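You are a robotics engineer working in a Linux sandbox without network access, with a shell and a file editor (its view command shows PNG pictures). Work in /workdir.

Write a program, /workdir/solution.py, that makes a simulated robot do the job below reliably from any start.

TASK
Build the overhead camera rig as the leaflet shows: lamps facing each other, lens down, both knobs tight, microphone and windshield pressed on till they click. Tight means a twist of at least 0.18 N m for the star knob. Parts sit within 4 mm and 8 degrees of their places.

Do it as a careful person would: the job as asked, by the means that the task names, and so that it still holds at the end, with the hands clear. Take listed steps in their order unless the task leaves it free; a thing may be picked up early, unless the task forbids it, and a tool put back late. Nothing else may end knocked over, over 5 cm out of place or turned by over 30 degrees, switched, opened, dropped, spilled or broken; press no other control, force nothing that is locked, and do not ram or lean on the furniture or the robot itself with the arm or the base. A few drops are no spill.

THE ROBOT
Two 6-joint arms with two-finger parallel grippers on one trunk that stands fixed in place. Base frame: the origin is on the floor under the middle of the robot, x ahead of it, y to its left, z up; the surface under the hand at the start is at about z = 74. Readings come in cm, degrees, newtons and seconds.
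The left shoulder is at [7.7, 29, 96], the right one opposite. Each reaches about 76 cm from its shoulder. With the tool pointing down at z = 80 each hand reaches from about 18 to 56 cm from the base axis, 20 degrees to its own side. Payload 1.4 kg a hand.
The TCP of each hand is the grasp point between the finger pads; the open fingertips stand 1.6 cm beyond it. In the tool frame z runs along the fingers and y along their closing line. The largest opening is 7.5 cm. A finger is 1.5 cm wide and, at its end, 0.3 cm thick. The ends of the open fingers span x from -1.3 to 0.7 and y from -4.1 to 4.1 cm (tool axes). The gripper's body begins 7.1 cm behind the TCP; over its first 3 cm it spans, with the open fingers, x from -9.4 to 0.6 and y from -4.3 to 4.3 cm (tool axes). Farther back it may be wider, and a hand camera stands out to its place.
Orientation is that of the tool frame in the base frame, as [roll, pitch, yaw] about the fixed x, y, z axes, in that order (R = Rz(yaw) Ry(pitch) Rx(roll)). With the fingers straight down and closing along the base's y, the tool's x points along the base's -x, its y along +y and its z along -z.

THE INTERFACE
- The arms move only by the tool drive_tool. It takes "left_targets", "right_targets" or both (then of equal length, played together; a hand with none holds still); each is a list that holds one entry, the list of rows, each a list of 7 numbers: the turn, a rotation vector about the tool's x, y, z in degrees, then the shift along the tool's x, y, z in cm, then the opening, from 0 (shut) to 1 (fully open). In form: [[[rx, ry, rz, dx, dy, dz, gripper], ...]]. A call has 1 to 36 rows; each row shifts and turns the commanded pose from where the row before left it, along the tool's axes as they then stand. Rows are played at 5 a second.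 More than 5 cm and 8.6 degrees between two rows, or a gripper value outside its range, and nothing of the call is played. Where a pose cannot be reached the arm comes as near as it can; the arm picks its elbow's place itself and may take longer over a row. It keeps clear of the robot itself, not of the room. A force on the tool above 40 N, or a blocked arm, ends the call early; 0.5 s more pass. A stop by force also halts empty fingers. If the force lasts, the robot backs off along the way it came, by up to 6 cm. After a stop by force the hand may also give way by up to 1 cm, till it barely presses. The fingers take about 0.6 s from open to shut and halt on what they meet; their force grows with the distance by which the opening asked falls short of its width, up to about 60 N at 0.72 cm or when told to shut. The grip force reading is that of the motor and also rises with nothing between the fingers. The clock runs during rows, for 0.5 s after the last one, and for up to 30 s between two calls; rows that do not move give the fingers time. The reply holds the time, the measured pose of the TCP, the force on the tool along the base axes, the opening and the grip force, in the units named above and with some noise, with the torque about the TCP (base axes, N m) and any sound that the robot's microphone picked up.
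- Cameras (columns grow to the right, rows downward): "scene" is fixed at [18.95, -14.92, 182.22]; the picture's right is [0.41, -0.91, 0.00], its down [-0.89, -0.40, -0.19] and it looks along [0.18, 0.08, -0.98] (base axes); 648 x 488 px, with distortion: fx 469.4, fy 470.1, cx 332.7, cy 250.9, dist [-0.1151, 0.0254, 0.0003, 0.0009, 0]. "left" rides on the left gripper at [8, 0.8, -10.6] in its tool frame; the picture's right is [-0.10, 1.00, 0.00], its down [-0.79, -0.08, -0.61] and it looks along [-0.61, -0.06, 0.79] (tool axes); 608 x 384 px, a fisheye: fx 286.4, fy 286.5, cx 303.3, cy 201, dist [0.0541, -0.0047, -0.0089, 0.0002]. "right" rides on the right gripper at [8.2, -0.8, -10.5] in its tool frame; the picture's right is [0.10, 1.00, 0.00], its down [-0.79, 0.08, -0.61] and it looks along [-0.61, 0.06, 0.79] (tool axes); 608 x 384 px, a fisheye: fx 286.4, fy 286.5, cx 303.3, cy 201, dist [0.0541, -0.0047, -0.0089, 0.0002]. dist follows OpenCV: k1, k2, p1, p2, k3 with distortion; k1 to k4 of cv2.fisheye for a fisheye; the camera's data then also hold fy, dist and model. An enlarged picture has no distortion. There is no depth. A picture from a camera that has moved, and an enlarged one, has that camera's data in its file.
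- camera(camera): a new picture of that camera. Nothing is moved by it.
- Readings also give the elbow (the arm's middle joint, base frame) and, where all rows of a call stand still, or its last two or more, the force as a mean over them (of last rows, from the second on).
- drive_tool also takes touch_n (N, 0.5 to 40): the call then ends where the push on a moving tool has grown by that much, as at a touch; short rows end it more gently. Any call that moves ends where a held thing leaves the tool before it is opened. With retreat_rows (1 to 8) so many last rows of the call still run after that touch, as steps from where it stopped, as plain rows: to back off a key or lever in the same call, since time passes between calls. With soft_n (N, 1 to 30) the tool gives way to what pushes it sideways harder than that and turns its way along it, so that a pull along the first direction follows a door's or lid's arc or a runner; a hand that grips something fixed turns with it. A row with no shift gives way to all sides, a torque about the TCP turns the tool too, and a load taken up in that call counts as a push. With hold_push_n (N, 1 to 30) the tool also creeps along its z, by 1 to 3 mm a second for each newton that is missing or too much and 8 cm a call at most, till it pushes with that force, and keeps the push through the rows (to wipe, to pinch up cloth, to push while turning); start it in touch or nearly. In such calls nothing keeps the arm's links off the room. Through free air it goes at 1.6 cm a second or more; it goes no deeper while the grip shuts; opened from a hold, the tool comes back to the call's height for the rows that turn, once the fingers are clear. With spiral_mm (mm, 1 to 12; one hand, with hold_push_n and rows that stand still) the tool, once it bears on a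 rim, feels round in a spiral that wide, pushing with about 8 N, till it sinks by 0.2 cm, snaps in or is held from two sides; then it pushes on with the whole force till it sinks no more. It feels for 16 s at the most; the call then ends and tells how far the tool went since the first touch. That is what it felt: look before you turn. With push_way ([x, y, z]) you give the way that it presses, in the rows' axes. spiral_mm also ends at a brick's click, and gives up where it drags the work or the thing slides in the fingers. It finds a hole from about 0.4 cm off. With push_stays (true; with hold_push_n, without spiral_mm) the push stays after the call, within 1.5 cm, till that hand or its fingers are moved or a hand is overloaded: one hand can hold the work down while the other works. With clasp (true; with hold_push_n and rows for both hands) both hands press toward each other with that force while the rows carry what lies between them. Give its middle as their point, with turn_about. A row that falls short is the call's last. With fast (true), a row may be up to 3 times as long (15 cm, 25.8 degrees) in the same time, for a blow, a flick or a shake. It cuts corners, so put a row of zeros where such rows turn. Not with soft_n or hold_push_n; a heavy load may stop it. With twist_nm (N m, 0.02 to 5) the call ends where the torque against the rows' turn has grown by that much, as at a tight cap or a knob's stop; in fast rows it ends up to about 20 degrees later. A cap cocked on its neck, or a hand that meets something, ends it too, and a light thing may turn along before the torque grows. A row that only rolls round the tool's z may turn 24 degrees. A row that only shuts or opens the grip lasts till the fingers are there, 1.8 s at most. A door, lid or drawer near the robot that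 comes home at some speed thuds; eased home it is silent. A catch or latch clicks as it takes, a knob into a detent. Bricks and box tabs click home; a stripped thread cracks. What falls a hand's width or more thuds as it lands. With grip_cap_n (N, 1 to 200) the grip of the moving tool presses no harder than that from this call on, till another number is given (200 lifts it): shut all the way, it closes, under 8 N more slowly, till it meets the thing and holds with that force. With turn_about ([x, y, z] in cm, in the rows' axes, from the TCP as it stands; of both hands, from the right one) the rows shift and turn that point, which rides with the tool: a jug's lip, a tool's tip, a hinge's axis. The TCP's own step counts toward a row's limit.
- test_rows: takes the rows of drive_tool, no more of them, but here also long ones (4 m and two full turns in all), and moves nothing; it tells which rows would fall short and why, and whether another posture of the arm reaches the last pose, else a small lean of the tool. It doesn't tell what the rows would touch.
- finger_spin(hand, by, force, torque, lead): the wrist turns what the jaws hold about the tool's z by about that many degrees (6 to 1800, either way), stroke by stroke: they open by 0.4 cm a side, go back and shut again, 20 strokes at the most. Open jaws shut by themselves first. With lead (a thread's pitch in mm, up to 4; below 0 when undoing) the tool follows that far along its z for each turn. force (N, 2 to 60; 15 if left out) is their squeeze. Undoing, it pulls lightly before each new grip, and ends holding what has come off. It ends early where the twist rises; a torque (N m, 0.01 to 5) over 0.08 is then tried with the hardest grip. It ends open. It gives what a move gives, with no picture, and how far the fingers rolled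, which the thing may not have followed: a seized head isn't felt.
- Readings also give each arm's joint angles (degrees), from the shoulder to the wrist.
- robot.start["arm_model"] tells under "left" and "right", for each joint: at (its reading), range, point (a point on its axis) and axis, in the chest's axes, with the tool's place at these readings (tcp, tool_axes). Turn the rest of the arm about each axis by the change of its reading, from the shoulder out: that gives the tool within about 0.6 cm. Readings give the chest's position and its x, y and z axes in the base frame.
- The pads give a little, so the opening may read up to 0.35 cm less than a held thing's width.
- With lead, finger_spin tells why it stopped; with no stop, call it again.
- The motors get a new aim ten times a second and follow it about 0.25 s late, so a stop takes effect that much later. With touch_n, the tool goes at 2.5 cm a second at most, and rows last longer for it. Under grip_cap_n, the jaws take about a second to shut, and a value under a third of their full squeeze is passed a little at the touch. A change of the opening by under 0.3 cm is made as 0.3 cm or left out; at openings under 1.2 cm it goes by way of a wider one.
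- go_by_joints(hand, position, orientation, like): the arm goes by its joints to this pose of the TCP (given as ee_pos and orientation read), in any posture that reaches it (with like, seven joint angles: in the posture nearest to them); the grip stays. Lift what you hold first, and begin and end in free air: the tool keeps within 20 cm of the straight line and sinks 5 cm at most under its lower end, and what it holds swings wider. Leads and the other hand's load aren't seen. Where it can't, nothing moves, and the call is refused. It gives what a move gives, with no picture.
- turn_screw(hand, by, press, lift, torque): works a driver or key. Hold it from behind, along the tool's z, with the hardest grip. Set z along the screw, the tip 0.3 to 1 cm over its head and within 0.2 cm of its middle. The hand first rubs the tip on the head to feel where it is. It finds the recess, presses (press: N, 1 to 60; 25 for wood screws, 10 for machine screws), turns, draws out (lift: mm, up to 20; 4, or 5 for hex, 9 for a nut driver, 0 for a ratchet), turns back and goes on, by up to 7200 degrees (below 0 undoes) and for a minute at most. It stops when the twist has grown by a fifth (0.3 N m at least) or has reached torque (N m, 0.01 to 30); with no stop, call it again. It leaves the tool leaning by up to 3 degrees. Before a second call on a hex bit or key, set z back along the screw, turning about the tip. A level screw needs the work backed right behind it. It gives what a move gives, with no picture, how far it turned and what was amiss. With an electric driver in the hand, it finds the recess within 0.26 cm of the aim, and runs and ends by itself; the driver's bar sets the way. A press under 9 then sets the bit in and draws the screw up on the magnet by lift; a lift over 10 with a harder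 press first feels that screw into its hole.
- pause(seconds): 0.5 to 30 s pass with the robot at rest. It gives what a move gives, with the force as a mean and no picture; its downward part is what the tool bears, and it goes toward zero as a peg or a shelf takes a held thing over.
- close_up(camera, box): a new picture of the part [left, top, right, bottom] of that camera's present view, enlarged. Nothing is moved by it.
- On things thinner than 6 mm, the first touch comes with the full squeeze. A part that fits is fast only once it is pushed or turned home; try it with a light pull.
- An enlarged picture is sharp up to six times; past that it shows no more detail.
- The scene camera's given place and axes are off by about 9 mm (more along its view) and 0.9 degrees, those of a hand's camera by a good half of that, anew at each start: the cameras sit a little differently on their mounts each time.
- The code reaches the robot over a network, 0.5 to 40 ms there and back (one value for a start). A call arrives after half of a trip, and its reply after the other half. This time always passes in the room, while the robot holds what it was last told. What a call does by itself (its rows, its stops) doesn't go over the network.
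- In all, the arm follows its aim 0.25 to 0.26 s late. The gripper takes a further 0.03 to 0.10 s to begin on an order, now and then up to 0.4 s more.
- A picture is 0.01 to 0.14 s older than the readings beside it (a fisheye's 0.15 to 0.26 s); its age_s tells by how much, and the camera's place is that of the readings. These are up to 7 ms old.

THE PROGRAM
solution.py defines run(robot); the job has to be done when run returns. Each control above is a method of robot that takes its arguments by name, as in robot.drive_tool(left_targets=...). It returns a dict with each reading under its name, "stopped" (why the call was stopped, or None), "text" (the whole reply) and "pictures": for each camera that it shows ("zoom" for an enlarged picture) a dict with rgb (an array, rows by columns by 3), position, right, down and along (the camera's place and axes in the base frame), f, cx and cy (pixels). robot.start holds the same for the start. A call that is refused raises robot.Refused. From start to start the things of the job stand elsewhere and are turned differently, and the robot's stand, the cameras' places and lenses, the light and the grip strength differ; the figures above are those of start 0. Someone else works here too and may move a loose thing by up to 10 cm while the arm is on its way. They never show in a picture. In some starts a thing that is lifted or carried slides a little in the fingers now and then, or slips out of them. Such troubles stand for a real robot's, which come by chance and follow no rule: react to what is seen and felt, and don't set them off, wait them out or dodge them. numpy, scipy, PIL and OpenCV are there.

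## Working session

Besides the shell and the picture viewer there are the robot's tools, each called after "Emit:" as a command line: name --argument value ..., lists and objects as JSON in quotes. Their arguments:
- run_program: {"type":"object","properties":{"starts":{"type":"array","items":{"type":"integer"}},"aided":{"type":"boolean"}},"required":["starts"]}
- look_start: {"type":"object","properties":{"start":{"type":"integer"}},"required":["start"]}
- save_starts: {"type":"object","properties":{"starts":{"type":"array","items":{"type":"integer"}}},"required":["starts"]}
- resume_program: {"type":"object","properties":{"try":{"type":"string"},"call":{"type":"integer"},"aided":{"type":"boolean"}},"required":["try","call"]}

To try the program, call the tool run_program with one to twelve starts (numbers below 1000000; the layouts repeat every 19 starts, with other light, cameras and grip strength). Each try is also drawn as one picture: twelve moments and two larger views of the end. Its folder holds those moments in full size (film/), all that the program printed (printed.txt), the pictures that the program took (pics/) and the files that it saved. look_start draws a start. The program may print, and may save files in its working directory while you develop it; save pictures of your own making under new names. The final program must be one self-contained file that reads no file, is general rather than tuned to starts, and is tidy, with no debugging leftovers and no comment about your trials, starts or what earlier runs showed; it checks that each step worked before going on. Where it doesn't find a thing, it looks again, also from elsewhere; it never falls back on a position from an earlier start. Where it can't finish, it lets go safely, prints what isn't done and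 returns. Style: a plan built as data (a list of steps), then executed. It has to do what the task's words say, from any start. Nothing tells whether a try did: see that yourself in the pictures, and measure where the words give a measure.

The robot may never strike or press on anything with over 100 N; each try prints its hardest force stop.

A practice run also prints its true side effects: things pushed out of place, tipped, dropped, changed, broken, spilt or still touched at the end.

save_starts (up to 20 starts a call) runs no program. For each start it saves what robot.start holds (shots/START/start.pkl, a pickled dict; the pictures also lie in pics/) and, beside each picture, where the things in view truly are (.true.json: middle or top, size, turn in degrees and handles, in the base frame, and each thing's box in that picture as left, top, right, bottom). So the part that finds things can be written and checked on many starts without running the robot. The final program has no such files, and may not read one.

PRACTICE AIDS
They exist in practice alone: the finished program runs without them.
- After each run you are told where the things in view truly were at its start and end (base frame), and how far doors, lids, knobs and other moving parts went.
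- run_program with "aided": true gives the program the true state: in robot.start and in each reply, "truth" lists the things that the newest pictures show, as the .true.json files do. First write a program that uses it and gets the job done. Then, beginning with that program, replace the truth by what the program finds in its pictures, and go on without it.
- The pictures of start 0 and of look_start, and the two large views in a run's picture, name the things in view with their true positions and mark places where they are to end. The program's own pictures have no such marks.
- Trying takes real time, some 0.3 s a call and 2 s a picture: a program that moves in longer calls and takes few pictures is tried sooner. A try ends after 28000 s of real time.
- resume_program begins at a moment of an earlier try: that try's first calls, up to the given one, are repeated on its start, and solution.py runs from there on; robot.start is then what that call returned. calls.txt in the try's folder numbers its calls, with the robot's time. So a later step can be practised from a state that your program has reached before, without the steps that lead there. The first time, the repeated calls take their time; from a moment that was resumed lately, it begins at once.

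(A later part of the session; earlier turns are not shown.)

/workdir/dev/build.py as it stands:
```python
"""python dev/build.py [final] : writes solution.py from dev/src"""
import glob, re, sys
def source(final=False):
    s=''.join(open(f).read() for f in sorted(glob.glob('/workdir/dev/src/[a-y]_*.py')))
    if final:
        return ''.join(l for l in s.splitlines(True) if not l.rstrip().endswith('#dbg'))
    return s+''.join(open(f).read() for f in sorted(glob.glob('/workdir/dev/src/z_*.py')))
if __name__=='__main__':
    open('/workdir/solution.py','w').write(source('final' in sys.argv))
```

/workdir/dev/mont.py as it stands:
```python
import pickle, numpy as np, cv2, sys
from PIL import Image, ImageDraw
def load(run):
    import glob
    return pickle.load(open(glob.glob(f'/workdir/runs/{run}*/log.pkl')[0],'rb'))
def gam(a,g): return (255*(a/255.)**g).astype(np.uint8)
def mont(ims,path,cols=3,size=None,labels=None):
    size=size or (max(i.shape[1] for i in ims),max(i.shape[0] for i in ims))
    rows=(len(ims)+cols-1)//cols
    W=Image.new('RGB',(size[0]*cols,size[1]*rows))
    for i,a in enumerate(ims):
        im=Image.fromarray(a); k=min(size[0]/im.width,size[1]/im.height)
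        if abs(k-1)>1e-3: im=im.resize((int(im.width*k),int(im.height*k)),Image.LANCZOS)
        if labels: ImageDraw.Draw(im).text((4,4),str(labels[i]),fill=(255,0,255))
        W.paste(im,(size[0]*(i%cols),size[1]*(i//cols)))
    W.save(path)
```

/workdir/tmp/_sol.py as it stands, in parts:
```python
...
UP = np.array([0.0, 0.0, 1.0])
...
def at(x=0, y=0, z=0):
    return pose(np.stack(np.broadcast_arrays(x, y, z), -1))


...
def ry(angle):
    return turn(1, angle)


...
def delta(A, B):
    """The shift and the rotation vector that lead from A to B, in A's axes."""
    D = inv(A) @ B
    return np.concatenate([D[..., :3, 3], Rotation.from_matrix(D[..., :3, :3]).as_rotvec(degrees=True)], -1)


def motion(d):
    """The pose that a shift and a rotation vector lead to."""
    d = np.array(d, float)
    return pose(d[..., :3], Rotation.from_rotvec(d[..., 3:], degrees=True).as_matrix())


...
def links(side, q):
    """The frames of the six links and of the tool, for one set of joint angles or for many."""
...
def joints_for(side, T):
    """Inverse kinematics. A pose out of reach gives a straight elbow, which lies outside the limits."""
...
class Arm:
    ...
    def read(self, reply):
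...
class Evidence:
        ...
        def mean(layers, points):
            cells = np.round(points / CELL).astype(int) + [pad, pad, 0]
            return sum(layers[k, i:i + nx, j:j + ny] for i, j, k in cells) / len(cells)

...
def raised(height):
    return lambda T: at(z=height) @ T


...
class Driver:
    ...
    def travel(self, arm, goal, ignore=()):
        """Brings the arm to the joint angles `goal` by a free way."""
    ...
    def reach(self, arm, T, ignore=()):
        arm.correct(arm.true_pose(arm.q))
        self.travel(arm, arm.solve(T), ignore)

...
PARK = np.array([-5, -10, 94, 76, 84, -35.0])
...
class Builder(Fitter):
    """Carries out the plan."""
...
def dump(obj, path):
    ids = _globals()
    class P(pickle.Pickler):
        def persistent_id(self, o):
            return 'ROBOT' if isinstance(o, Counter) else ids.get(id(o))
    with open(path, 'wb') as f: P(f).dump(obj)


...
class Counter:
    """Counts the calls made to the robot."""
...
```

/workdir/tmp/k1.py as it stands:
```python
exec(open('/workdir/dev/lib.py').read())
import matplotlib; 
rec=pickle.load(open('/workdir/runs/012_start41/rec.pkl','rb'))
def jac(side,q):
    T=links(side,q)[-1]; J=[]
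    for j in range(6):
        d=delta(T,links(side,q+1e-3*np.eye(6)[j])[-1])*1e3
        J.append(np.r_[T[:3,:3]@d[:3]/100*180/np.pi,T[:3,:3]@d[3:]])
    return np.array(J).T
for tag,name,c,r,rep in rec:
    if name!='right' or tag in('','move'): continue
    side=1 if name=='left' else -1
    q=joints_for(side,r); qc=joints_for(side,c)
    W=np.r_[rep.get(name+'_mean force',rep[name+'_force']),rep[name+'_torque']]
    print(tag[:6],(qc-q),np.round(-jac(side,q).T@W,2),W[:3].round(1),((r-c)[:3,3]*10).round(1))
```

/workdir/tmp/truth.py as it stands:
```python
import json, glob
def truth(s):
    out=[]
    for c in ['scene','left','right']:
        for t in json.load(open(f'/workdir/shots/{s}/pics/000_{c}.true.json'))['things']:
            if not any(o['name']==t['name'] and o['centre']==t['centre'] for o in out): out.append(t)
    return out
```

```bash
cd /workdir && sed -i '/matplotlib/d' tmp/k1.py && OMP_NUM_THREADS=1 python tmp/k1.py 2>&1 | sed 's/  */ /g'
```

```text
stair0 [ 0.08 0.13 1.17 -0.88 0.12 0.22] [ 0.16 0.56 0.5 0.26 -0.09 0.02] [1.3 0.4 0.8] [2.2 0.8 5.9]
stair0 [ 0.1 0.32 0.77 -0.5 0.16 0.02] [ 0.07 0.59 0.46 0.18 -0.01 0.04] [1. 0.4 1. ] [2.3 1. 5.7]
stair0 [0.19 0.55 0.15 0.04 0.41 0.3 ] [-0.1 0.34 0.23 0.06 0.05 0.02] [0.3 0.3 0.6] [2.4 0.8 4.8]
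stair0 [ 0.25 -0.36 0.89 -0.64 0.41 0.15] [ 0.07 -0.35 -0.53 -0.48 0.01 0. ] [-1.4 -1.1 0. ] [ 1. -0.5 0.9]
stair0 [ 0.28 -0.29 0.81 -0.47 0.46 0.38] [ 0.01 -0.15 -0.21 -0.16 0.04 0.03] [-0.6 -0.5 -0.1] [ 1.6 -0.5 1. ]
stair0 [ 0.25 0.04 -0.69 0.46 0.49 0.13] [ 0.11 0.76 1.56 1.48 -0.08 0.03] [ 5.4 3.1 -0.6] [-0.7 -1.3 -2.5]
stair0 [ 0.16 0.01 -0.68 0.33 0.24 -0.15] [ 0.15 -0.17 -0.14 -0.06 -0.01 0.01] [-0.1 -0.5 -0.3] [-1.3 -1.4 -2.7]
stair0 [ 0.12 -0.03 -0.45 0.09 -0.01 -0.18] [ 0.16 0.1 0.35 0.39 -0.02 -0. ] [ 1.5 0.6 -0.4] [-1.1 -1.7 -1.9]
stair0 [ 0.13 0.06 -0.56 0.25 0.06 -0.05] [-0.09 0.4 0.87 0.86 -0.01 -0. ] [ 2.8 2. -0.5] [-0.8 -1.6 -1.8]
stair0 [ 0.07 -0.3 0.43 -0.43 -0.19 -0.31] [ 0.07 -0.91 -1.16 -0.9 -0.05 -0.01] [-3.1 -2.1 -0.5] [-0.1 -1.1 -0.5]
stair0 [ 0.05 -0.04 -0.31 0.19 -0.22 -0.22] [-0.02 -0.51 -0.55 -0.36 -0. -0.08] [-1.4 -0.7 -0.5] [-0.2 -1.2 -1.6]
stair0 [-0.03 -0.21 -0.06 -0.05 -0.47 -0.49] [ 0.12 0.27 0.64 0.65 -0.05 -0.01] [ 2.4 1.3 -0.4] [-0.5 -1.2 -1.8]
stair0 [-0.06 0.1 -1.05 0.68 -0.5 -0.4 ] [-0.05 0.01 0.27 0.33 -0.01 -0. ] [ 1.1 0.8 -0.5] [-1.3 -1.6 -3.6]
stair0 [-0.1 0.22 -1.33 0.78 -0.54 -0.43] [ 0.04 0.6 1.22 1.13 -0.01 -0.03] [ 4.1 2.6 -0.4] [-1.9 -1.7 -3.7]
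stair0 [ 0.03 0.11 -1.2 0.65 -0.07 -0.1 ] [ 0.02 -0.77 -0.85 -0.58 -0.05 -0.02] [-2. -1.3 -0.7] [-2.1 -1.8 -4. ]
stair0 [-0.03 0.05 -1.14 0.5 -0.32 -0.35] [ 0.05 -0.09 -0.01 0.06 -0.05 0.03] [ 0.2 -0. -0.3] [-2.6 -2.1 -4.2]
stair0 [-0.06 0.02 -0.85 0.56 -0.12 -0.17] [-0.13 0.45 0.82 0.75 0.03 -0.04] [ 2.4 1.9 -0.2] [-1.6 -0.7 -3.4]
stair0 [-0.11 -0.04 -0.24 0.15 -0.35 -0.4 ] [-0.13 -1.38 -2.14 -1.8 0.05 -0.04] [-6.6 -3.9 -0.2] [-0.6 -0.2 -1.3]
stair0 [-0.07 0.02 -0.27 0.28 -0.1 -0.18] [ 0.04 0.46 0.6 0.46 -0.02 0.01] [1.8 1. 0.3] [-0.3 0.3 -1. ]
stair0 [-0.01 0.24 -1.21 0.85 0.13 0.07] [ 0.04 -0.77 -0.98 -0.73 -0.02 0.02] [-2.6 -1.8 -0.5] [-1.6 -0.5 -3.2]
stair0 [-0.01 0.33 -1.32 0.95 0.06 -0.03] [ 0. -0.24 -0.39 -0.33 0. 0.02] [-1.2 -0.8 -0. ] [-1.3 -0.6 -2.9]
stair0 [ 0.05 0.39 -1.38 1.1 0.31 0.22] [ 0.06 -0.29 -0.29 -0.18 0.01 0.03] [-0.6 -0.6 -0.3] [-0.9 -0.2 -2.7]
stair0 [ 0.1 0.34 -1.22 1.05 0.34 0.16] [ 0.13 -0.12 -0.26 -0.25 -0.02 -0.01] [-0.7 -0.7 0.1] [-0.4 -0.2 -2.5]
stair0 [ 0.06 -0.17 0.39 -0.17 0.36 0.01] [ 0.18 0.01 -0.09 -0.12 -0.03 0.03] [-0.2 -0.6 0.2] [0.3 0.8 0.2]
stair0 [ 0.16 0.09 -0.81 0.64 0.4 0.3 ] [ 0.14 0.97 1.89 1.77 -0.02 0.07] [ 6.4 3.6 -0.6] [-0.6 -0.9 -2.8]
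stair0 [ 0.17 -0.04 -0.25 0.17 0.43 0.1 ] [-0.04 0.33 0.6 0.53 0.07 0.03] [ 2. 1.3 -0.1] [-0.4 -0.6 -1.4]
stair0 [ 0.23 0.02 -0.31 0.32 0.68 0.35] [ 0.11 0.01 0.17 0.21 -0.02 0. ] [ 0.9 0.3 -0.3] [ 0. -0.3 -1.3]
stair0 [ 0.25 0.06 -0.15 0.19 0.42 0.25] [ 0.16 -1.03 -1.79 -1.61 -0.04 0. ] [-5.5 -3.9 0.2] [ 0.8 -0.7 -0.2]
stair0 [ 0.31 0.12 -0.21 0.34 0.67 0.5 ] [ 0.08 -0.52 -0.71 -0.56 -0.01 0. ] [-1.9 -1.4 -0.3] [ 1.2 -0.4 -0.1]
stair0 [ 0.2 0.06 0.29 -0.23 0.4 0.18] [ 0.11 -0.12 -0.13 -0.09 0.01 0.02] [-0.1 -0.4 -0.1] [ 0.8 -0.2 1.7]
press0 [ 0.04 -0.22 1.08 -0.98 -0.16 -0.51] [-0.05 -0.47 -1.06 -1.08 0.02 -0.04] [-3.7 -2.2 0.6] [ 0.6 -0.1 2.9]
press0 [ 0.08 -0.26 1.43 -0.99 -0.25 -0.38] [ 0.05 -0.24 -0.76 -0.85 -0.03 -0. ] [-2.7 -1.8 0.8] [2.3 0.1 3.9]
press0 [ 0.06 -0.21 1.24 -0.85 -0.25 -0.39] [-0.09 0.94 0.92 0.55 0.05 -0.05] [1.8 1.5 1.1] [2.1 0.2 3.5]
press0 [ 0.11 -0.18 0.72 -0.67 -0.16 -0.35] [ 0.04 0.82 0.79 0.49 -0.06 -0.02] [1.6 1. 0.9] [ 0.8 -0.8 1.7]
press0 [ 0.06 0.41 0.55 -0.88 -0.15 -0.4 ] [-0. 1.74 1.79 1.12 -0.01 0.01] [4.1 2.6 1.8] [ 0.7 -0.3 5.9]
press0 [ 0. 0.62 1. -1.54 -0.15 -0.46] [ 0.06 1.08 0.08 -0.63 -0.02 -0.01] [-1.8 -1.3 3.2] [0.6 0.2 9.6]
press0 [ 0.02 0.98 1.16 -2.06 -0.15 -0.43] [ 0.02 1.86 0.75 -0.3 0. -0.02] [-0.5 -0.3 4.3] [ 0.6 0. 13.4]
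press0 [-0.04 1.39 1.25 -2.56 -0.15 -0.39] [ 0.23 3.15 2.16 0.65 -0.04 0.01] [3.2 1.5 5.5] [ 0.2 0.3 17.3]
press0 [-0.11 1.76 1.44 -3.11 -0.25 -0.46] [ 0.2 3.85 2.21 0.22 -0.05 -0.01] [2. 0.8 7.6] [-0. 0.6 21.2]
press0 [-0.1 2.08 1.67 -3.67 -0.25 -0.45] [ 0.08 2.99 1.1 -0.6 -0.05 0.01] [-1.1 -0.9 7.2] [ 0.1 0.5 25. ]
press0 [-0.09 2.48 1.77 -4.16 -0.25 -0.44] [ 0.06 3.48 0.81 -1.3 -0.03 0.01] [-3.4 -2.4 9.2] [ 0.1 0.4 28.8]
press0 [-0.03 3.09 1.47 -4.37 -0.25 -0.49] [ 0.04 5.03 2.36 -0.38 -0.03 -0.01] [ 0.2 0. 11. ] [ 0.1 -0. 32.7]
press0 [ 0.01 3.42 1.65 -4.89 -0.25 -0.45] [-0.02 4.11 0.75 -1.79 0.04 -0.03] [-5. -3.1 11.3] [ 0.4 -0.2 36.3]
press0 [ 0.01 3.92 1.56 -5.29 -0.25 -0.45] [ 0.3 6.12 3.09 -0.17 -0.01 0. ] [ 1.4 0.2 12.9] [ 0.2 -0.4 40.2]
press0 [ 0. 4.33 1.65 -5.79 -0.25 -0.46] [ 0.17 6.49 2.91 -0.68 -0.07 -0.02] [-0.1 -0.4 14.6] [ 0.2 -0.3 44.1]
press0 [ 0. 4.33 1.65 -5.79 -0.25 -0.46] [ 0.16 6.11 2.71 -0.68 -0.01 -0.03] [-0.2 -0.4 13.8] [ 0.2 -0.3 44.1]
press0 [ 0. 4.33 1.65 -5.79 -0.25 -0.46] [ 0.11 6.23 2.82 -0.61 -0.03 -0.03] [-0.1 -0.2 13.9] [ 0.2 -0.3 44.1]
press0 [ 0. 4.33 1.65 -5.79 -0.25 -0.46] [ 0.15 6.23 2.83 -0.62 -0.04 0.04] [ 0.2 -0.4 13.9] [ 0.2 -0.3 44.1]
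press0 [-0.01 3.43 1.63 -4.87 -0.24 -0.37] [ 0.04 4.07 0.99 -1.5 0.02 -0.01] [-3.5 -2.4 10.8] [ 0.3 -0.1 36.3]
press0 [ 0.09 2.5 1.65 -4.07 -0.25 -0.37] [-0. 4.25 2.03 -0.27 -0.05 -0. ] [0.2 0.2 9.2] [ 0.8 -0.9 28.5]
press0 [ 0.06 1.69 1.51 -3.12 -0.15 -0.4 ] [-0.15 2.31 0.86 -0.46 0.02 0. ] [-1. -0.3 5.5] [ 0.7 -0.3 20.9]
press0 [ 0.05 1.1 0.9 -1.82 -0.25 -0.4 ] [-0.23 2.4 1.72 0.55 0.05 0.01] [2.5 2.1 4.1] [ 1. -0.4 13.3]
press0 [ 0.07 0.22 0.88 -1.03 -0.15 -0.39] [-0.03 -1.06 -1.65 -1.41 0.02 -0.03] [-5. -3.1 0. ] [ 1.1 -0.1 5.7]
press0 [ 0.08 -0.4 0.98 -0.7 -0.16 -0.38] [-0.04 -0.04 0.22 0.31 -0.02 -0.01] [ 1. 0.7 -0.6] [ 1. -0.4 0.9]
press0 [ 0.07 -0.9 0.58 -0.3 -0.18 -0.39] [-0.04 -0.42 0.09 0.42 0.01 -0.01] [ 1.1 0.8 -1.5] [-0.6 -1.3 -4.8]
press0 [ 0.08 -0.9 0.42 -0.25 -0.19 -0.37] [-0.16 -0.69 -0.47 -0.14 0.03 -0.02] [-0.9 -0.1 -1.2] [-0.9 -1.7 -5.4]
press5 [ 0.21 0.4 0.16 -0.52 0.35 -0.39] [ 0.11 0.48 0.06 0.07 -0.01 0.02] [-0.6 -0.7 1.4] [0.9 0. 2.5]
press5 [ 0.19 0.3 0.03 -0.28 0.25 -0.46] [-0.04 0.5 0.16 0.1 0.04 -0.01] [-0.5 -0.3 1.4] [ 0.5 -0.3 1.7]
press5 [ 0.25 0.58 -0.03 -0.4 0.3 -0.43] [-0. 0.64 0.41 0.21 0.01 -0. ] [0. 0. 1.5] [ 0.9 -0.5 3.3]
press5 [ 0.19 0.75 0.02 -0.82 0.24 -0.46] [ 0.15 0.44 0.09 0.09 -0.05 0.02] [-0.4 -0.6 1.3] [ 0.4 -0.4 3.7]
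press5 [ 0.21 0.65 -0.03 -0.36 0.25 -0.41] [ 0. 0.83 0.23 0.18 0.02 -0.05] [-0.9 -0.6 2.3] [ 1.1 -0.1 4. ]
press5 [ 0.19 0.77 0.08 0.42 0.26 -0.42] [ 0.12 0.89 -0.24 0.06 -0.05 -0. ] [-2.4 -1.8 3.1] [4.1 2. 7.8]
press5 [ 0.14 0.99 0.01 1.07 0.23 -0.44] [ 0. 0.97 0.18 0.22 0.01 -0.03] [-1.4 -0.8 2.7] [ 5.8 3.6 11.1]
press5 [ 0.22 1.26 0.04 1.58 0.23 -0.45] [ 0.06 1.15 0.12 0.23 -0.03 0.04] [-1.8 -1.4 3.4] [ 8.4 4.5 15. ]
press5 [ 0.25 1.24 0.17 2.47 0.28 -0.44] [-0.13 1.39 0.4 0.41 0.06 -0.05] [-1.7 -0.7 3.6] [11.4 6.3 18.3]
press5 [ 0.2 1.4 0.56 2.72 0.26 -0.46] [-0.02 1.75 0.71 0.58 0. 0.03] [-1.3 -0.8 4.2] [14.7 8.8 22.4]
press5 [ 0.17 1.61 0.54 3.34 0.24 -0.43] [ 0.2 2.09 0.78 0.12 -0.01 0.02] [-0.1 -0.6 6.8] [16.6 10.3 26. ]
press5 [ 0.16 2.39 0.39 2.71 0.23 -0.44] [ 0.17 3.01 0. -0. 0.03 -0.01] [-4.2 -3.3 11. ] [16.6 10.3 29.7]
press5 [ 0.11 3.22 0.21 2.06 0.18 -0.46] [ 0.21 3.68 0.18 -0.01 -0.02 0.03] [-4.4 -3.5 13.3] [16.4 10.6 33.5]
press5 [ 0.12 4.01 0.05 1.44 0.19 -0.46] [0.13 5.22 0.45 0. 0.03 0.01] [-5.7 -4.2 18.8] [16.5 10.6 37.2]
press5 [ 0.14 4.8 -0.14 0.84 0.3 -0.39] [ 0.06 6.08 -0.43 -0.35 -0.08 -0.01] [-9.8 -6.3 23.5] [16.6 10.7 40.9]
press5 [ 0.14 4.8 -0.14 0.84 0.3 -0.39] [ 0.02 6.05 -0.2 -0.33 -0. 0.01] [-8.9 -5.8 23.2] [16.6 10.7 40.9]
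press5 [ 0.14 4.8 -0.14 0.84 0.3 -0.39] [ 0.17 6.1 -0.15 -0.33 -0.03 -0. ] [-8.6 -6. 23.3] [16.6 10.7 40.9]
press5 [ 0.14 4.8 -0.14 0.84 0.3 -0.39] [ 0.07 6.1 -0.15 -0.33 -0.03 0.01] [-8.7 -5.8 23.3] [16.6 10.7 40.9]
press5 [ 0.22 3.14 0.38 1.98 0.28 -0.41] [-0. 4.04 0.85 0.42 -0.08 -0.07] [-3.9 -2.2 12.9] [17.3 10.3 33.4]
press5 [ 0.03 1.53 0.74 3.22 0.11 -0.45] [ 0.26 2.05 1.07 0.5 -0.06 0.03] [ 0.3 -0.5 5.3] [16.8 11.4 26. ]
press5 [ 0.14 0.43 0.87 3.49 0.18 -0.4 ] [-0.1 0.54 0.88 0.39 0.02 0.01] [1.6 1.3 0.3] [15.2 9.5 18.4]
press5 [ 0.19 0.35 0.08 2.65 0.29 -0.36] [-0.04 0.22 0.64 0.26 0.03 -0.03] [ 1.5 1.1 -0.3] [ 8.5 4.9 11.1]
press5 [ 0.13 -0.22 0.01 1.79 0.09 -0.35] [ 0.12 -0.14 0.22 0.07 -0. -0.03] [ 1.1 0.4 -0.8] [4.3 2.1 3.6]
press5 [ 0.15 -0.46 -0.13 0.65 0.16 -0.31] [ 0.14 -0.46 0.32 0.08 -0.02 -0. ] [ 2. 0.9 -2. ] [-0. -0.7 -2.4]
press5 [ 0.17 -0.25 -0.21 0.53 0.09 -0.36] [ 0.04 -0.58 -0.17 -0.11 0.05 -0.03] [ 0.7 0.2 -1.7] [-0.1 -1.1 -1.6]
press5 [ 0.03 -0.1 -0.3 0.46 -0.04 -0.38] [ 0.11 -0.82 -0.08 -0.1 0. -0.02] [ 1.5 0.7 -2.5] [-0.7 -0.6 -1. ]
```

```bash
cd /workdir && cat > tmp/k2.py <<'E'
exec(open('/workdir/tmp/k1.py').read().split('for tag')[0])
q0=None
for tag,name,c,r,rep in rec:
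    if name!='left' or tag not in('stair0',): continue
    side=1 if name=='left' else -1
    q=joints_for(side,r); qc=joints_for(side,c)
    if q0 is None: q0=qc; print(q0); print(rep['text'][:1500])
    W=np.r_[rep[name+'_force'],rep[name+'_torque']]
    print(rep['time_s'],(qc-q0)[[0,2,4]],q-q0,np.round(-jac(side,q).T@W,2),W[:3].round(1),rep.get(name+'_mean force'))
E
OMP_NUM_THREADS=1 python tmp/k2.py 2>&1 | sed 's/  */ /g'
```

```text
[38.3 70.2 36.99 68. 94. -3.62]
time_s: 59.3
left_ee_pos: [45.73, 0.13, 79.44]
left_orientation: [175.9, 5.0, 137.9]
left_force: [0.6, -0.8, 0.3]
left_mean force: [1.7, -1.63, 0.76]
left_torque: [0.0, 0.07, 0.02]
left_finger_gap: 0.0
left_grasp_force: 0.1
left_joint angles: [38.5, 69.2, 0.0, 38.3, 67.2, 93.8, -3.5]
left_elbow: [26.88, 13.41, 105.4]
right_ee_pos: [31.67, -33.05, 106.58]
right_orientation: [-172.7, 19.6, -147.8]
right_force: [1.0, 0.6, 0.8]
right_mean force: [0.74, 0.15, 0.96]
right_torque: [-0.02, 0.02, -0.02]
right_finger_gap: 7.5
right_grasp_force: 0.1
right_joint angles: [-4.9, -10.5, 0.0, 94.4, 76.0, 84.3, -34.8]
right_elbow: [3.21, -29.81, 122.0]
left joints allow a turn about the tool's z of: [110.0, -120.0]
chest position: [-0.0, 0.02, 96.01]
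chest axes: [[1.0, 0.0, 0.0], [0.0, 1.0, 0.0], [0.0, 0.0, 1.0]]
59.3 [0. 0. 0.] [ 0.22 -0.9 1.14 -0.68 -0.22 0.04] [-0.12 0.25 0.26 0.17 0.08 -0.03] [ 0.6 -0.8 0.3] [1.7, -1.63, 0.76]
60.4 [ 0.06 -0.06 0.25] [ 0.07 -0.59 0.53 -0.17 -0.19 0.19] [ 0.21 -0.48 -0.72 -0.65 -0.02 -0.01] [-2. 2. -0.1] [-4.53, 3.41, 0.27]
61.5 [ 0.12 -0.12 0.5 ] [ 0.29 -0.5 0.37 0.01 0.25 0.61] [ 0.44 -1.56 -2.5 -2.38 -0.07 0.01] [-7.4 6.7 0.1] [-4.46, 3.72, 0.54]
62.6 [ 0.18 -0.18 0.75] [ 0.17 0.25 -0.8 0.91 0.47 0.48] [ 0.11 -0.37 -0.68 -0.69 -0.01 0.03] [-2.2 2. 0.2] [-3.18, 2.71, 0.22]
63.7 [ 0.24 -0.24 1. ] [ 0.25 0.31 -0.91 1.07 0.91 0.96] [-0.32 0.27 0.12 -0.03 0.14 -0.03] [-0.4 -0.5 0.6] [1.42, -0.88, -0.62]
64.8 [ 0.3 -0.3 1.25] [ 0.24 0.31 -0.92 1.08 0.91 0.95] [ 0.1 0.15 0.04 -0.06 -0.02 0.06] [0.1 0.3 0.4] [0.52, -0.3, 0.03]
65.9 [ 0.24 -0.24 1. ] [ 0.3 0.26 -0.31 0.83 0.92 1.01] [-0.19 -0.23 0.25 0.52 0.09 -0.01] [ 1.4 -1.5 -1.2] [1.73, -0.94, 0.12]
67.0 [ 0.18 -0.18 0.75] [ 0.25 -0.15 0.87 -0.13 0.72 1.06] [-0.12 -0.67 -0.67 -0.46 0.05 -0.01] [-1.7 1. -0.7] [-1.0, 1.03, -0.9]
68.2 [ 0.12 -0.12 0.5 ] [ 0.23 -0.35 1.21 -0.5 0.68 0.74] [ 0.01 0.64 1.55 1.69 -0.05 0. ] [ 5.6 -4.2 -1.1] [3.61, -2.81, -0.16]
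69.3 [ 0.06 -0.06 0.25] [ 0.27 -0.21 1.01 -0.34 0.69 0.79] [-0.06 0.13 0.46 0.55 0.01 0. ] [ 1.8 -1.5 -0.5] [2.12, -1.86, -0.67]
70.4 [0. 0. 0.] [ 0.08 0.09 -0.66 0.42 0.22 0.3 ] [ 0.29 -0.44 -0.65 -0.59 -0.13 0.02] [-1.7 2. -0.1] [-6.02, 4.9, 0.14]
71.5 [-0.06 0.06 -0.25] [ 0.06 -0.1 -0.3 0.15 -0. 0.08] [ 0.28 0.04 -0.21 -0.31 -0.09 -0.07] [-0.8 1.1 0.5] [-0.11, 0.04, -0.38]
72.6 [-0.12 0.12 -0.5 ] [ 0. -0.49 1.27 -0.94 -0.44 -0.38] [ 0.46 -0.2 -0.31 -0.29 -0.13 0.01] [-0.4 1.4 0. ] [0.69, -1.26, -0.44]
73.7 [-0.18 0.18 -0.75] [-0.06 -0.3 0.12 -0.38 -0.47 -0.44] [ 0.16 -0.43 -0.72 -0.71 -0.05 -0.02] [-2.2 2. 0.1] [-5.84, 4.32, 0.2]
74.8 [-0.24 0.24 -1. ] [-0.09 -0.02 -1.04 0.19 -0.73 -0.86] [-0.45 -0.2 -0.73 -0.89 0.12 -0.05] [-3.5 1.5 0.8] [-5.54, 4.49, 0.16]
75.9 [-0.3 0.3 -1.25] [-0.08 -0.34 0.27 -0.69 -0.92 -0.86] [ 0.22 0.02 0.3 0.4 -0.09 0.01] [ 1.6 -0.7 -0.5] [1.86, -1.83, 0.03]
77.0 [-0.36 0.36 -1.5 ] [-0.21 -0.46 0.78 -0.96 -1.35 -1.28] [-0.4 -0.5 -0.52 -0.37 0.11 -0.06] [-1.8 0.3 -0.5] [-1.43, 0.27, -0.68]
78.1 [-0.42 0.42 -1.75] [-0.27 -0.37 -0.12 -0.65 -1.4 -1.33] [-0.07 -0.4 -0.67 -0.66 0.03 -0.04] [-2.3 1.5 0.1] [-3.57, 2.61, -0.05]
79.2 [-0.36 0.36 -1.5 ] [-0.27 -0.37 -0.12 -0.65 -1.4 -1.33] [-0.68 0.2 -0.22 -0.44 0.21 -0.08] [-2.3 0. 1. ] [-1.41, 1.13, -0.04]
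80.3 [-0.3 0.3 -1.25] [-0.15 -0.05 -0.38 -0.33 -1.17 -1.32] [-0.06 0.22 0.07 -0.05 -0.01 0.01] [-0.3 0.1 0.5] [-1.65, 1.18, 0.3]
81.4 [-0.24 0.24 -1. ] [-0.07 -0.48 1.3 -1.16 -1.2 -0.94] [-0.17 -0.08 0.55 0.81 0.03 0.04] [ 2.5 -2.2 -1.3] [6.25, -4.96, -0.17]
82.5 [-0.18 0.18 -0.75] [-0.1 -0.13 0.01 -0.31 -0.88 -0.68] [-0.09 0.57 0.54 0.34 0.01 -0.02] [ 1.1 -1.1 0.7] [0.06, -0.46, -0.08]
83.6 [-0.12 0.12 -0.5 ] [-0.1 -0.13 0.02 -0.33 -0.88 -0.68] [0.08 0.55 0.69 0.58 0.04 0.01] [ 2. -1.3 0.3] [0.9, -1.2, 0.05]
84.7 [-0.06 0.06 -0.25] [-0.02 -0.4 0.5 -0.44 -0.44 -0.3 ] [ 0.31 0.56 0.77 0.68 -0.07 0.06] [ 2.7 -1.2 0.2] [2.89, -2.45, -0.14]
85.8 [0. 0. 0.] [-0.01 -0.28 0.76 -0.53 -0.41 -0.2 ] [-0.2 0.19 0.31 0.29 0.09 -0.01] [ 0.8 -1.1 0. ] [3.48, -2.73, -0.05]
87.0 [ 0.06 -0.06 0.25] [-0.03 -0.23 0.32 0.07 0.02 0.09] [-0.36 -0. -0.36 -0.51 0.17 -0.02] [-2.1 0.7 0.7] [-4.08, 3.16, 0.07]
88.1 [ 0.12 -0.12 0.5 ] [ 0.05 -0.16 0.96 -0.24 -0.05 0.17] [ 0.22 0.47 0.72 0.67 -0.05 0.06] [ 2.6 -1.3 0. ] [4.43, -3.23, -0.09]
89.2 [ 0.18 -0.18 0.75] [ 0.02 -0.08 0.09 0.36 0.16 0.44] [ 0.15 -0.27 0.15 0.4 -0.03 0.04] [ 1.5 -0.7 -1.1] [0.51, -0.71, -0.4]
90.3 [ 0.24 -0.24 1. ] [ 0.08 -0.11 0.03 0.66 0.71 0.9 ] [ 0.31 -0.52 -0.76 -0.69 -0.09 0.06] [-1.9 2.3 -0.1] [-4.43, 3.89, 0.0]
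91.4 [ 0.3 -0.3 1.25] [ 0.13 -0.12 0.14 0.56 0.71 0.94] [ 0.23 0.34 0.57 0.56 -0.07 0.05] [ 2.2 -1. -0.1] [3.24, -2.48, -0.16]
```

```bash
cd /workdir && cat > dev/src/y_exp.py <<'E'


def run(robot):
    b = Builder(Counter(robot))
    rec = []
    cmd = {a.name: a.reading.copy() for a in b.arms}
    def play(arm, poses, tag='', **options):
        poses = np.array(poses)
        steps = delta(np.concatenate([[cmd[arm.name]], poses[:-1]]), poses)
        steps[np.abs(steps) < 1e-9] = 0
        rows = np.c_[steps[:, 3:], steps[:, :3], np.full(len(steps), arm.opening)]
        for some in np.array_split(rows, (len(rows) + 35) // 36):
            reply = b.robot.drive_tool(**{arm.name + '_targets': [some.tolist()]}, **options)
            for each in b.arms: each.read(reply)
        cmd[arm.name] = poses[-1]
        rec.append((tag, arm.name, poses[-1], arm.reading, {k: v for k, v in reply.items() if k != 'pictures'}))
        pickle.dump(rec, open('rec.pkl', 'wb'))
        return reply
    b.play = play
    for arm in b.arms: b.travel(arm, PARK)
    arm = b.arms[1]
    T = at(47, -30, 93) @ ry(160)
    b.reach(arm, T)
    T = cmd[arm.name]
    for _ in range(4): play(arm, [T] * 3, 'zero')
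    for k in range(10): play(arm, [raised(.001 * (k % 2 + 1))(T)] * 3, 'tiny')
    for k in range(6):
        play(arm, [raised(.1 * (k % 2))(T)], 'one')
        play(arm, [cmd[arm.name]] * 3, 'zero')
        play(arm, [cmd[arm.name]] * 10, 'zero')
    for tag, n, rest, opt in (('v1', 1, 2, {}), ('v2', 6, 2, {}), ('v3', 24, 2, {}), ('v5', 3, 2, dict(touch_n=6))):
        for k in range(8):
            play(arm, [raised(1.2)(T)] * 2, 'up')
            play(arm, [raised(1.2 - 1.2 * min(i + 1, n) / n)(T) for i in range(n + rest)], tag, **opt)
    for k in range(8):
        play(arm, [raised(1.2)(T)] * 2, 'up')
        play(arm, [T] + [T @ motion(a * np.array([.3, .3, .3, 0, 0, 0])) for a in (1, -.8, .6, -.45, .3, -.2, .1, 0, 0, 0)], 'dith')
    for k in range(8):
        play(arm, [raised(1.2)(T)] * 2, 'up')
        q = joints_for(-1, T)
        play(arm, [T] + [links(-1, q + a * np.array([.5, 1, -1, 1, 1, 1]))[-1] for a in (1, -.9, .8, -.7, .6, -.5, .4, -.3, .2, 0, 0, 0)], 'jdith')
    for k in range(6):
        play(arm, [raised(1.2)(T)] * 3, 'up')
        play(arm, [cmd[arm.name]] * 3, 'creep', hold_push_n=2, push_way=(-UP @ T[:3, :3]).tolist())
        cmd[arm.name] = arm.reading
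E
python dev/build.py
```

```text
(no output)
```

Emit:
run_program --starts '[42]'

```text
start 42: the program ran to its end; ended at 236 s after 143 calls; force stops 0; side effects: none; picture: runs/013_start42/film.png
truly, at the start (base frame, cm): square post middle [41.7, 22.3, 83.0], turned -94.0 degrees; video lamp middle [56.6, 3.5, 78.0], turned 111.0 degrees; orange filter middle [38.7, -35.3, 77.5], turned -86.0 degrees; square post middle [41.2, 15.7, 83.0], turned -94.0 degrees; video lamp middle [23.4, -33.5, 78.0], turned 137.0 degrees; blue filter middle [38.3, -28.7, 77.5], turned -86.0 degrees; cross bar middle [27.2, 10.4, 74.5], turned 88.0 degrees; camera cradle middle [56.4, -35.0, 75.2], turned -20.0 degrees; little camera middle [53.1, 20.7, 75.9], turned -87.0 degrees; star knob middle [24.7, 35.8, 75.0], turned -148.0 degrees; star knob middle [54.8, 11.1, 75.0], turned 33.0 degrees; microphone middle [43.0, -46.2, 75.1], turned -18.0 degrees; windshield middle [38.7, -52.9, 75.5], turned 2.0 degrees; filter block middle [38.6, -32.0, 75.1], turned -86.0 degrees; post block middle [41.4, 19.0, 75.4], turned -94.0 degrees; rig base middle [41.5, -6.0, 76.7], turned -90.0 degrees
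truly, at the end (base frame, cm): square post middle [41.7, 22.3, 83.0], turned -94.0 degrees; video lamp middle [56.6, 3.5, 78.0], turned 111.0 degrees; orange filter middle [38.7, -35.3, 77.5], turned -86.0 degrees; square post middle [41.2, 15.7, 83.0], turned -94.0 degrees; video lamp middle [23.4, -33.5, 78.0], turned 137.0 degrees; blue filter middle [38.3, -28.7, 77.5], turned -86.0 degrees; cross bar middle [27.2, 10.4, 74.5], turned 88.0 degrees; camera cradle middle [56.4, -35.0, 75.2], turned -20.0 degrees; little camera middle [53.1, 20.7, 75.9], turned -87.0 degrees; star knob middle [24.7, 35.8, 75.0], turned -148.0 degrees; star knob middle [54.8, 11.1, 75.0], turned 33.0 degrees; microphone middle [43.0, -46.2, 75.1], turned -18.0 degrees; windshield middle [38.7, -52.9, 75.5], turned 2.0 degrees; filter block middle [38.6, -32.0, 75.1], turned -86.0 degrees; rig base middle [41.5, -6.0, 76.7], turned -90.0 degrees; post block middle [41.4, 19.0, 75.4], turned -94.0 degrees
```

```bash
cd /workdir && cat > tmp/k3.py <<'E'
exec(open('/workdir/dev/lib.py').read())
rec=pickle.load(open(sorted(glob.glob('/workdir/runs/*/rec.pkl'))[-1],'rb'))
print(joints_for(-1,rec[3][2]))
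from collections import defaultdict
D=defaultdict(list)
for tag,name,c,r,rep in rec:
    if not tag: continue
    e=np.r_[(r-c)[:3,3]*10,joints_for(-1,c)-joints_for(-1,r),rep[name+'_force']]
    D[tag].append(e)
    if tag in('zero','tiny','one','creep'): print(tag,e[:3].round(1),e[3:9],e[9:])
for t,e in D.items(): print(t,len(e),np.mean(e,0),np.std(e,0))
E
OMP_NUM_THREADS=1 python tmp/k3.py 2>&1 | sed 's/  */ /g'
```

```text
[ 0. 21.42 88.97 48.37 90. 0. ]
zero [-1.4 -0.5 -0. ] [ 0.15 0.28 -0.39 0.07 0.22 0.05] [-2.1 -0.5 0. ]
zero [-1.3 -0.5 -0. ] [ 0.15 0.26 -0.36 0.06 0.22 0.05] [-1.4 -0.2 -0.6]
zero [-1.3 -0.5 -0. ] [ 0.15 0.26 -0.36 0.06 0.22 0.05] [-2.4 -0.4 -0.8]
zero [-1.3 -0.5 -0. ] [ 0.15 0.26 -0.36 0.06 0.22 0.05] [-2.6 -0.3 -0.4]
tiny [-1.3 -0.5 -0. ] [ 0.15 0.26 -0.36 0.06 0.22 0.05] [-2.6 -0.3 -1.4]
tiny [-1.3 -0.5 -0. ] [ 0.15 0.26 -0.36 0.06 0.22 0.05] [-1.1 0. -0.6]
tiny [-1.3 -0.5 -0. ] [ 0.15 0.26 -0.36 0.06 0.22 0.05] [-0.6 0.7 -0.5]
tiny [-1.3 -0.5 -0. ] [ 0.15 0.26 -0.36 0.06 0.22 0.05] [-1.2 -0.2 -0.5]
tiny [-1.3 -0.5 -0. ] [ 0.15 0.26 -0.36 0.06 0.22 0.05] [-1.6 -1.2 -1. ]
tiny [-1.3 -0.5 -0. ] [ 0.15 0.26 -0.36 0.06 0.22 0.05] [-2.4 0.3 0.1]
tiny [-1.3 -0.5 -0. ] [ 0.15 0.26 -0.36 0.06 0.22 0.05] [-0.4 0.8 -0.5]
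tiny [-1.3 -0.5 -0. ] [ 0.15 0.26 -0.36 0.06 0.22 0.05] [-2.4 0.3 -0.7]
tiny [-1.3 -0.5 -0. ] [ 0.15 0.26 -0.36 0.06 0.22 0.05] [-1.4 -1.2 -0.6]
tiny [-1.3 -0.5 -0. ] [ 0.15 0.26 -0.36 0.06 0.22 0.05] [-1.8 -0.4 -0.6]
one [-1.3 -0.5 -0. ] [ 0.15 0.26 -0.36 0.06 0.22 0.05] [-1.6 0. -0.7]
zero [-1.3 -0.5 -0. ] [ 0.15 0.26 -0.36 0.06 0.22 0.05] [-1.4 -0.1 0.1]
zero [-1.3 -0.5 -0. ] [ 0.15 0.26 -0.36 0.06 0.22 0.05] [-1.1 -0.9 -1.1]
one [-1.2 -0.1 -0.8] [ 0.09 0.31 -0.62 0.38 0.2 -0.01] [-1.9 -0.1 -0.2]
zero [-1.2 -0.1 -0.8] [ 0.09 0.31 -0.62 0.38 0.2 -0.01] [-1.8 0.4 -1.4]
zero [-1.2 -0.1 -0.8] [ 0.09 0.31 -0.62 0.38 0.2 -0.01] [-1.2 -1.1 -0.5]
one [-1.2 -0.1 0.2] [ 0.09 0.33 -0.43 0.16 0.2 -0.01] [-1.3 0. -0.2]
zero [-1.2 -0.1 0.2] [ 0.09 0.33 -0.43 0.16 0.2 -0.01] [-1.4 -0.8 -0.7]
zero [-1.2 -0.1 0.2] [ 0.09 0.33 -0.43 0.16 0.2 -0.01] [-1.4 -0.3 -0.4]
one [-1.3 -0.1 -0.6] [ 0.09 0.33 -0.62 0.34 0.2 -0.01] [-1.2 -1.2 -1.2]
zero [-1.3 -0.1 -0.7] [ 0.09 0.24 -0.49 0.21 0.2 -0.01] [-1.3 -0.5 -0.1]
zero [-1.3 -0.1 -0.7] [ 0.09 0.24 -0.49 0.21 0.2 -0.01] [-0.8 -0.8 -0.8]
one [-1.2 -0.1 0.3] [ 0.09 0.34 -0.41 0.14 0.2 -0.01] [-0.1 -0.4 -0.9]
zero [-1.2 -0.1 0.3] [ 0.09 0.34 -0.41 0.14 0.2 -0.01] [-0.9 -0.6 0.4]
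zero [-1.2 -0.1 0.3] [ 0.09 0.34 -0.41 0.14 0.2 -0.01] [-0.4 0.4 -0.7]
one [-0.5 -0.1 0.1] [ 0.09 0.27 -0.38 0.28 0.2 -0.01] [-7.4 -0.5 -2.3]
zero [-0.5 -0.2 0.3] [ 0.11 0.27 -0.34 0.23 0.2 0.01] [-2.2 -0.4 -0.7]
zero [-0.5 -0.2 0.3] [ 0.11 0.27 -0.34 0.23 0.2 0.01] [-1.2 0.5 -1.7]
creep [ 4.3 2.2 15.3] [-0.28 -0.6 4.26 -3.39 -0. -0.26] [ 2.9 -0.1 1.5]
creep [-0.5 0.9 -8.8] [-0.09 -0.37 -1.44 1.47 0.07 -0.08] [1.4 0.4 1.1]
creep [ 0.5 0.1 -8.2] [-0.06 -0.12 -1.74 2.02 -0.12 -0.05] [1.2 1.1 1. ]
creep [-0.8 -0.1 -8.9] [ 0.01 -0.12 -1.85 1.83 0.01 0.01] [3.4 0.6 1.6]
creep [ 0.3 -0. -5. ] [ 0. -0. -1.17 1.33 0. 0. ] [6.6 1. 0.2]
creep [-0.6 0.2 -8.6] [-0.03 -0.06 -1.87 1.9 -0.01 -0.03] [ 0.8 -0.7 0.8]
zero 16 [-1.19 -0.26 -0.11 0.12 0.28 -0.42 0.16 0.21 0.02 -1.47 -0.35 -0.59] [0.26 0.19 0.4 0.03 0.03 0.09 0.1 0.01 0.03 0.58 0.46 0.52]
tiny 10 [-1.32 -0.5 -0.03 0.15 0.26 -0.36 0.06 0.22 0.05 -1.55 -0.12 -0.63] [0. 0. 0. 0. 0. 0. 0. 0. 0. 0.72 0.66 0.36]
one 6 [-1.14 -0.17 -0.15 0.1 0.31 -0.47 0.23 0.2 0. -2.25 -0.37 -0.92] [0.28 0.15 0.41 0.02 0.03 0.11 0.12 0.01 0.02 2.37 0.42 0.72]
up 54 [ 0.87 0.44 3.59 0.01 -0.36 1.35 -1.15 0.17 -0.05 -0.44 -0.04 -0.83] [ 1.55 0.65 11.44 0.1 0.2 2.74 2.51 0.09 0.06 1.44 0.55 0.81]
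v1 8 [ 0.38 -0.28 1.82 0.12 0.15 0.16 -0.1 0.19 -0.06 0.01 -0.24 0.56] [0.33 0.18 0.42 0.03 0.03 0.13 0.13 0.04 0.04 0.82 0.21 0.7 ]
v2 8 [ 1. -0.05 1.26 0.09 -0.06 0.34 -0.13 0.19 -0.04 0. -0.49 0.91] [0.65 0.22 0.56 0.03 0.08 0.16 0.14 0.01 0.03 0.5 0.55 0.91]
v3 8 [ 0.83 0.22 -3.61 0.05 -0.23 -0.52 0.81 0.18 -0.05 0.94 -0.08 0.6 ] [0.51 0.16 2.46 0.02 0.03 0.55 0.54 0.01 0.02 0.37 0.59 0.48]
v5 8 [ 1.14 0.56 4.08 0.02 -0.23 1.25 -1.06 0.24 -0.01 -0.77 -0.26 -0.24] [0.53 0.32 8.59 0.05 0.03 1.97 2.05 0.05 0.03 0.95 0.61 0.93]
dith 8 [ 2.79 1.01 21.53 -0.06 -0.29 5.31 -5.03 0.18 -0.05 -0.54 0.07 -0.33] [0.22 0.15 0.32 0.02 0.05 0.12 0.11 0.01 0.03 0.6 0.56 0.43]
jdith 8 [ 3.8 1.55 20.98 -0.15 -0.38 5.27 -4.75 0.13 -0.12 -0.76 0.36 -0.57] [0.58 0.5 0.47 0.09 0.09 0.15 0.08 0.12 0.07 0.94 0.48 0.48]
creep 6 [ 0.51 0.55 -4.05 -0.07 -0.21 -0.64 0.86 -0.01 -0.07 2.72 0.38 1.03] [1.75 0.81 8.75 0.1 0.21 2.2 1.92 0.06 0.09 1.97 0.63 0.46]
```

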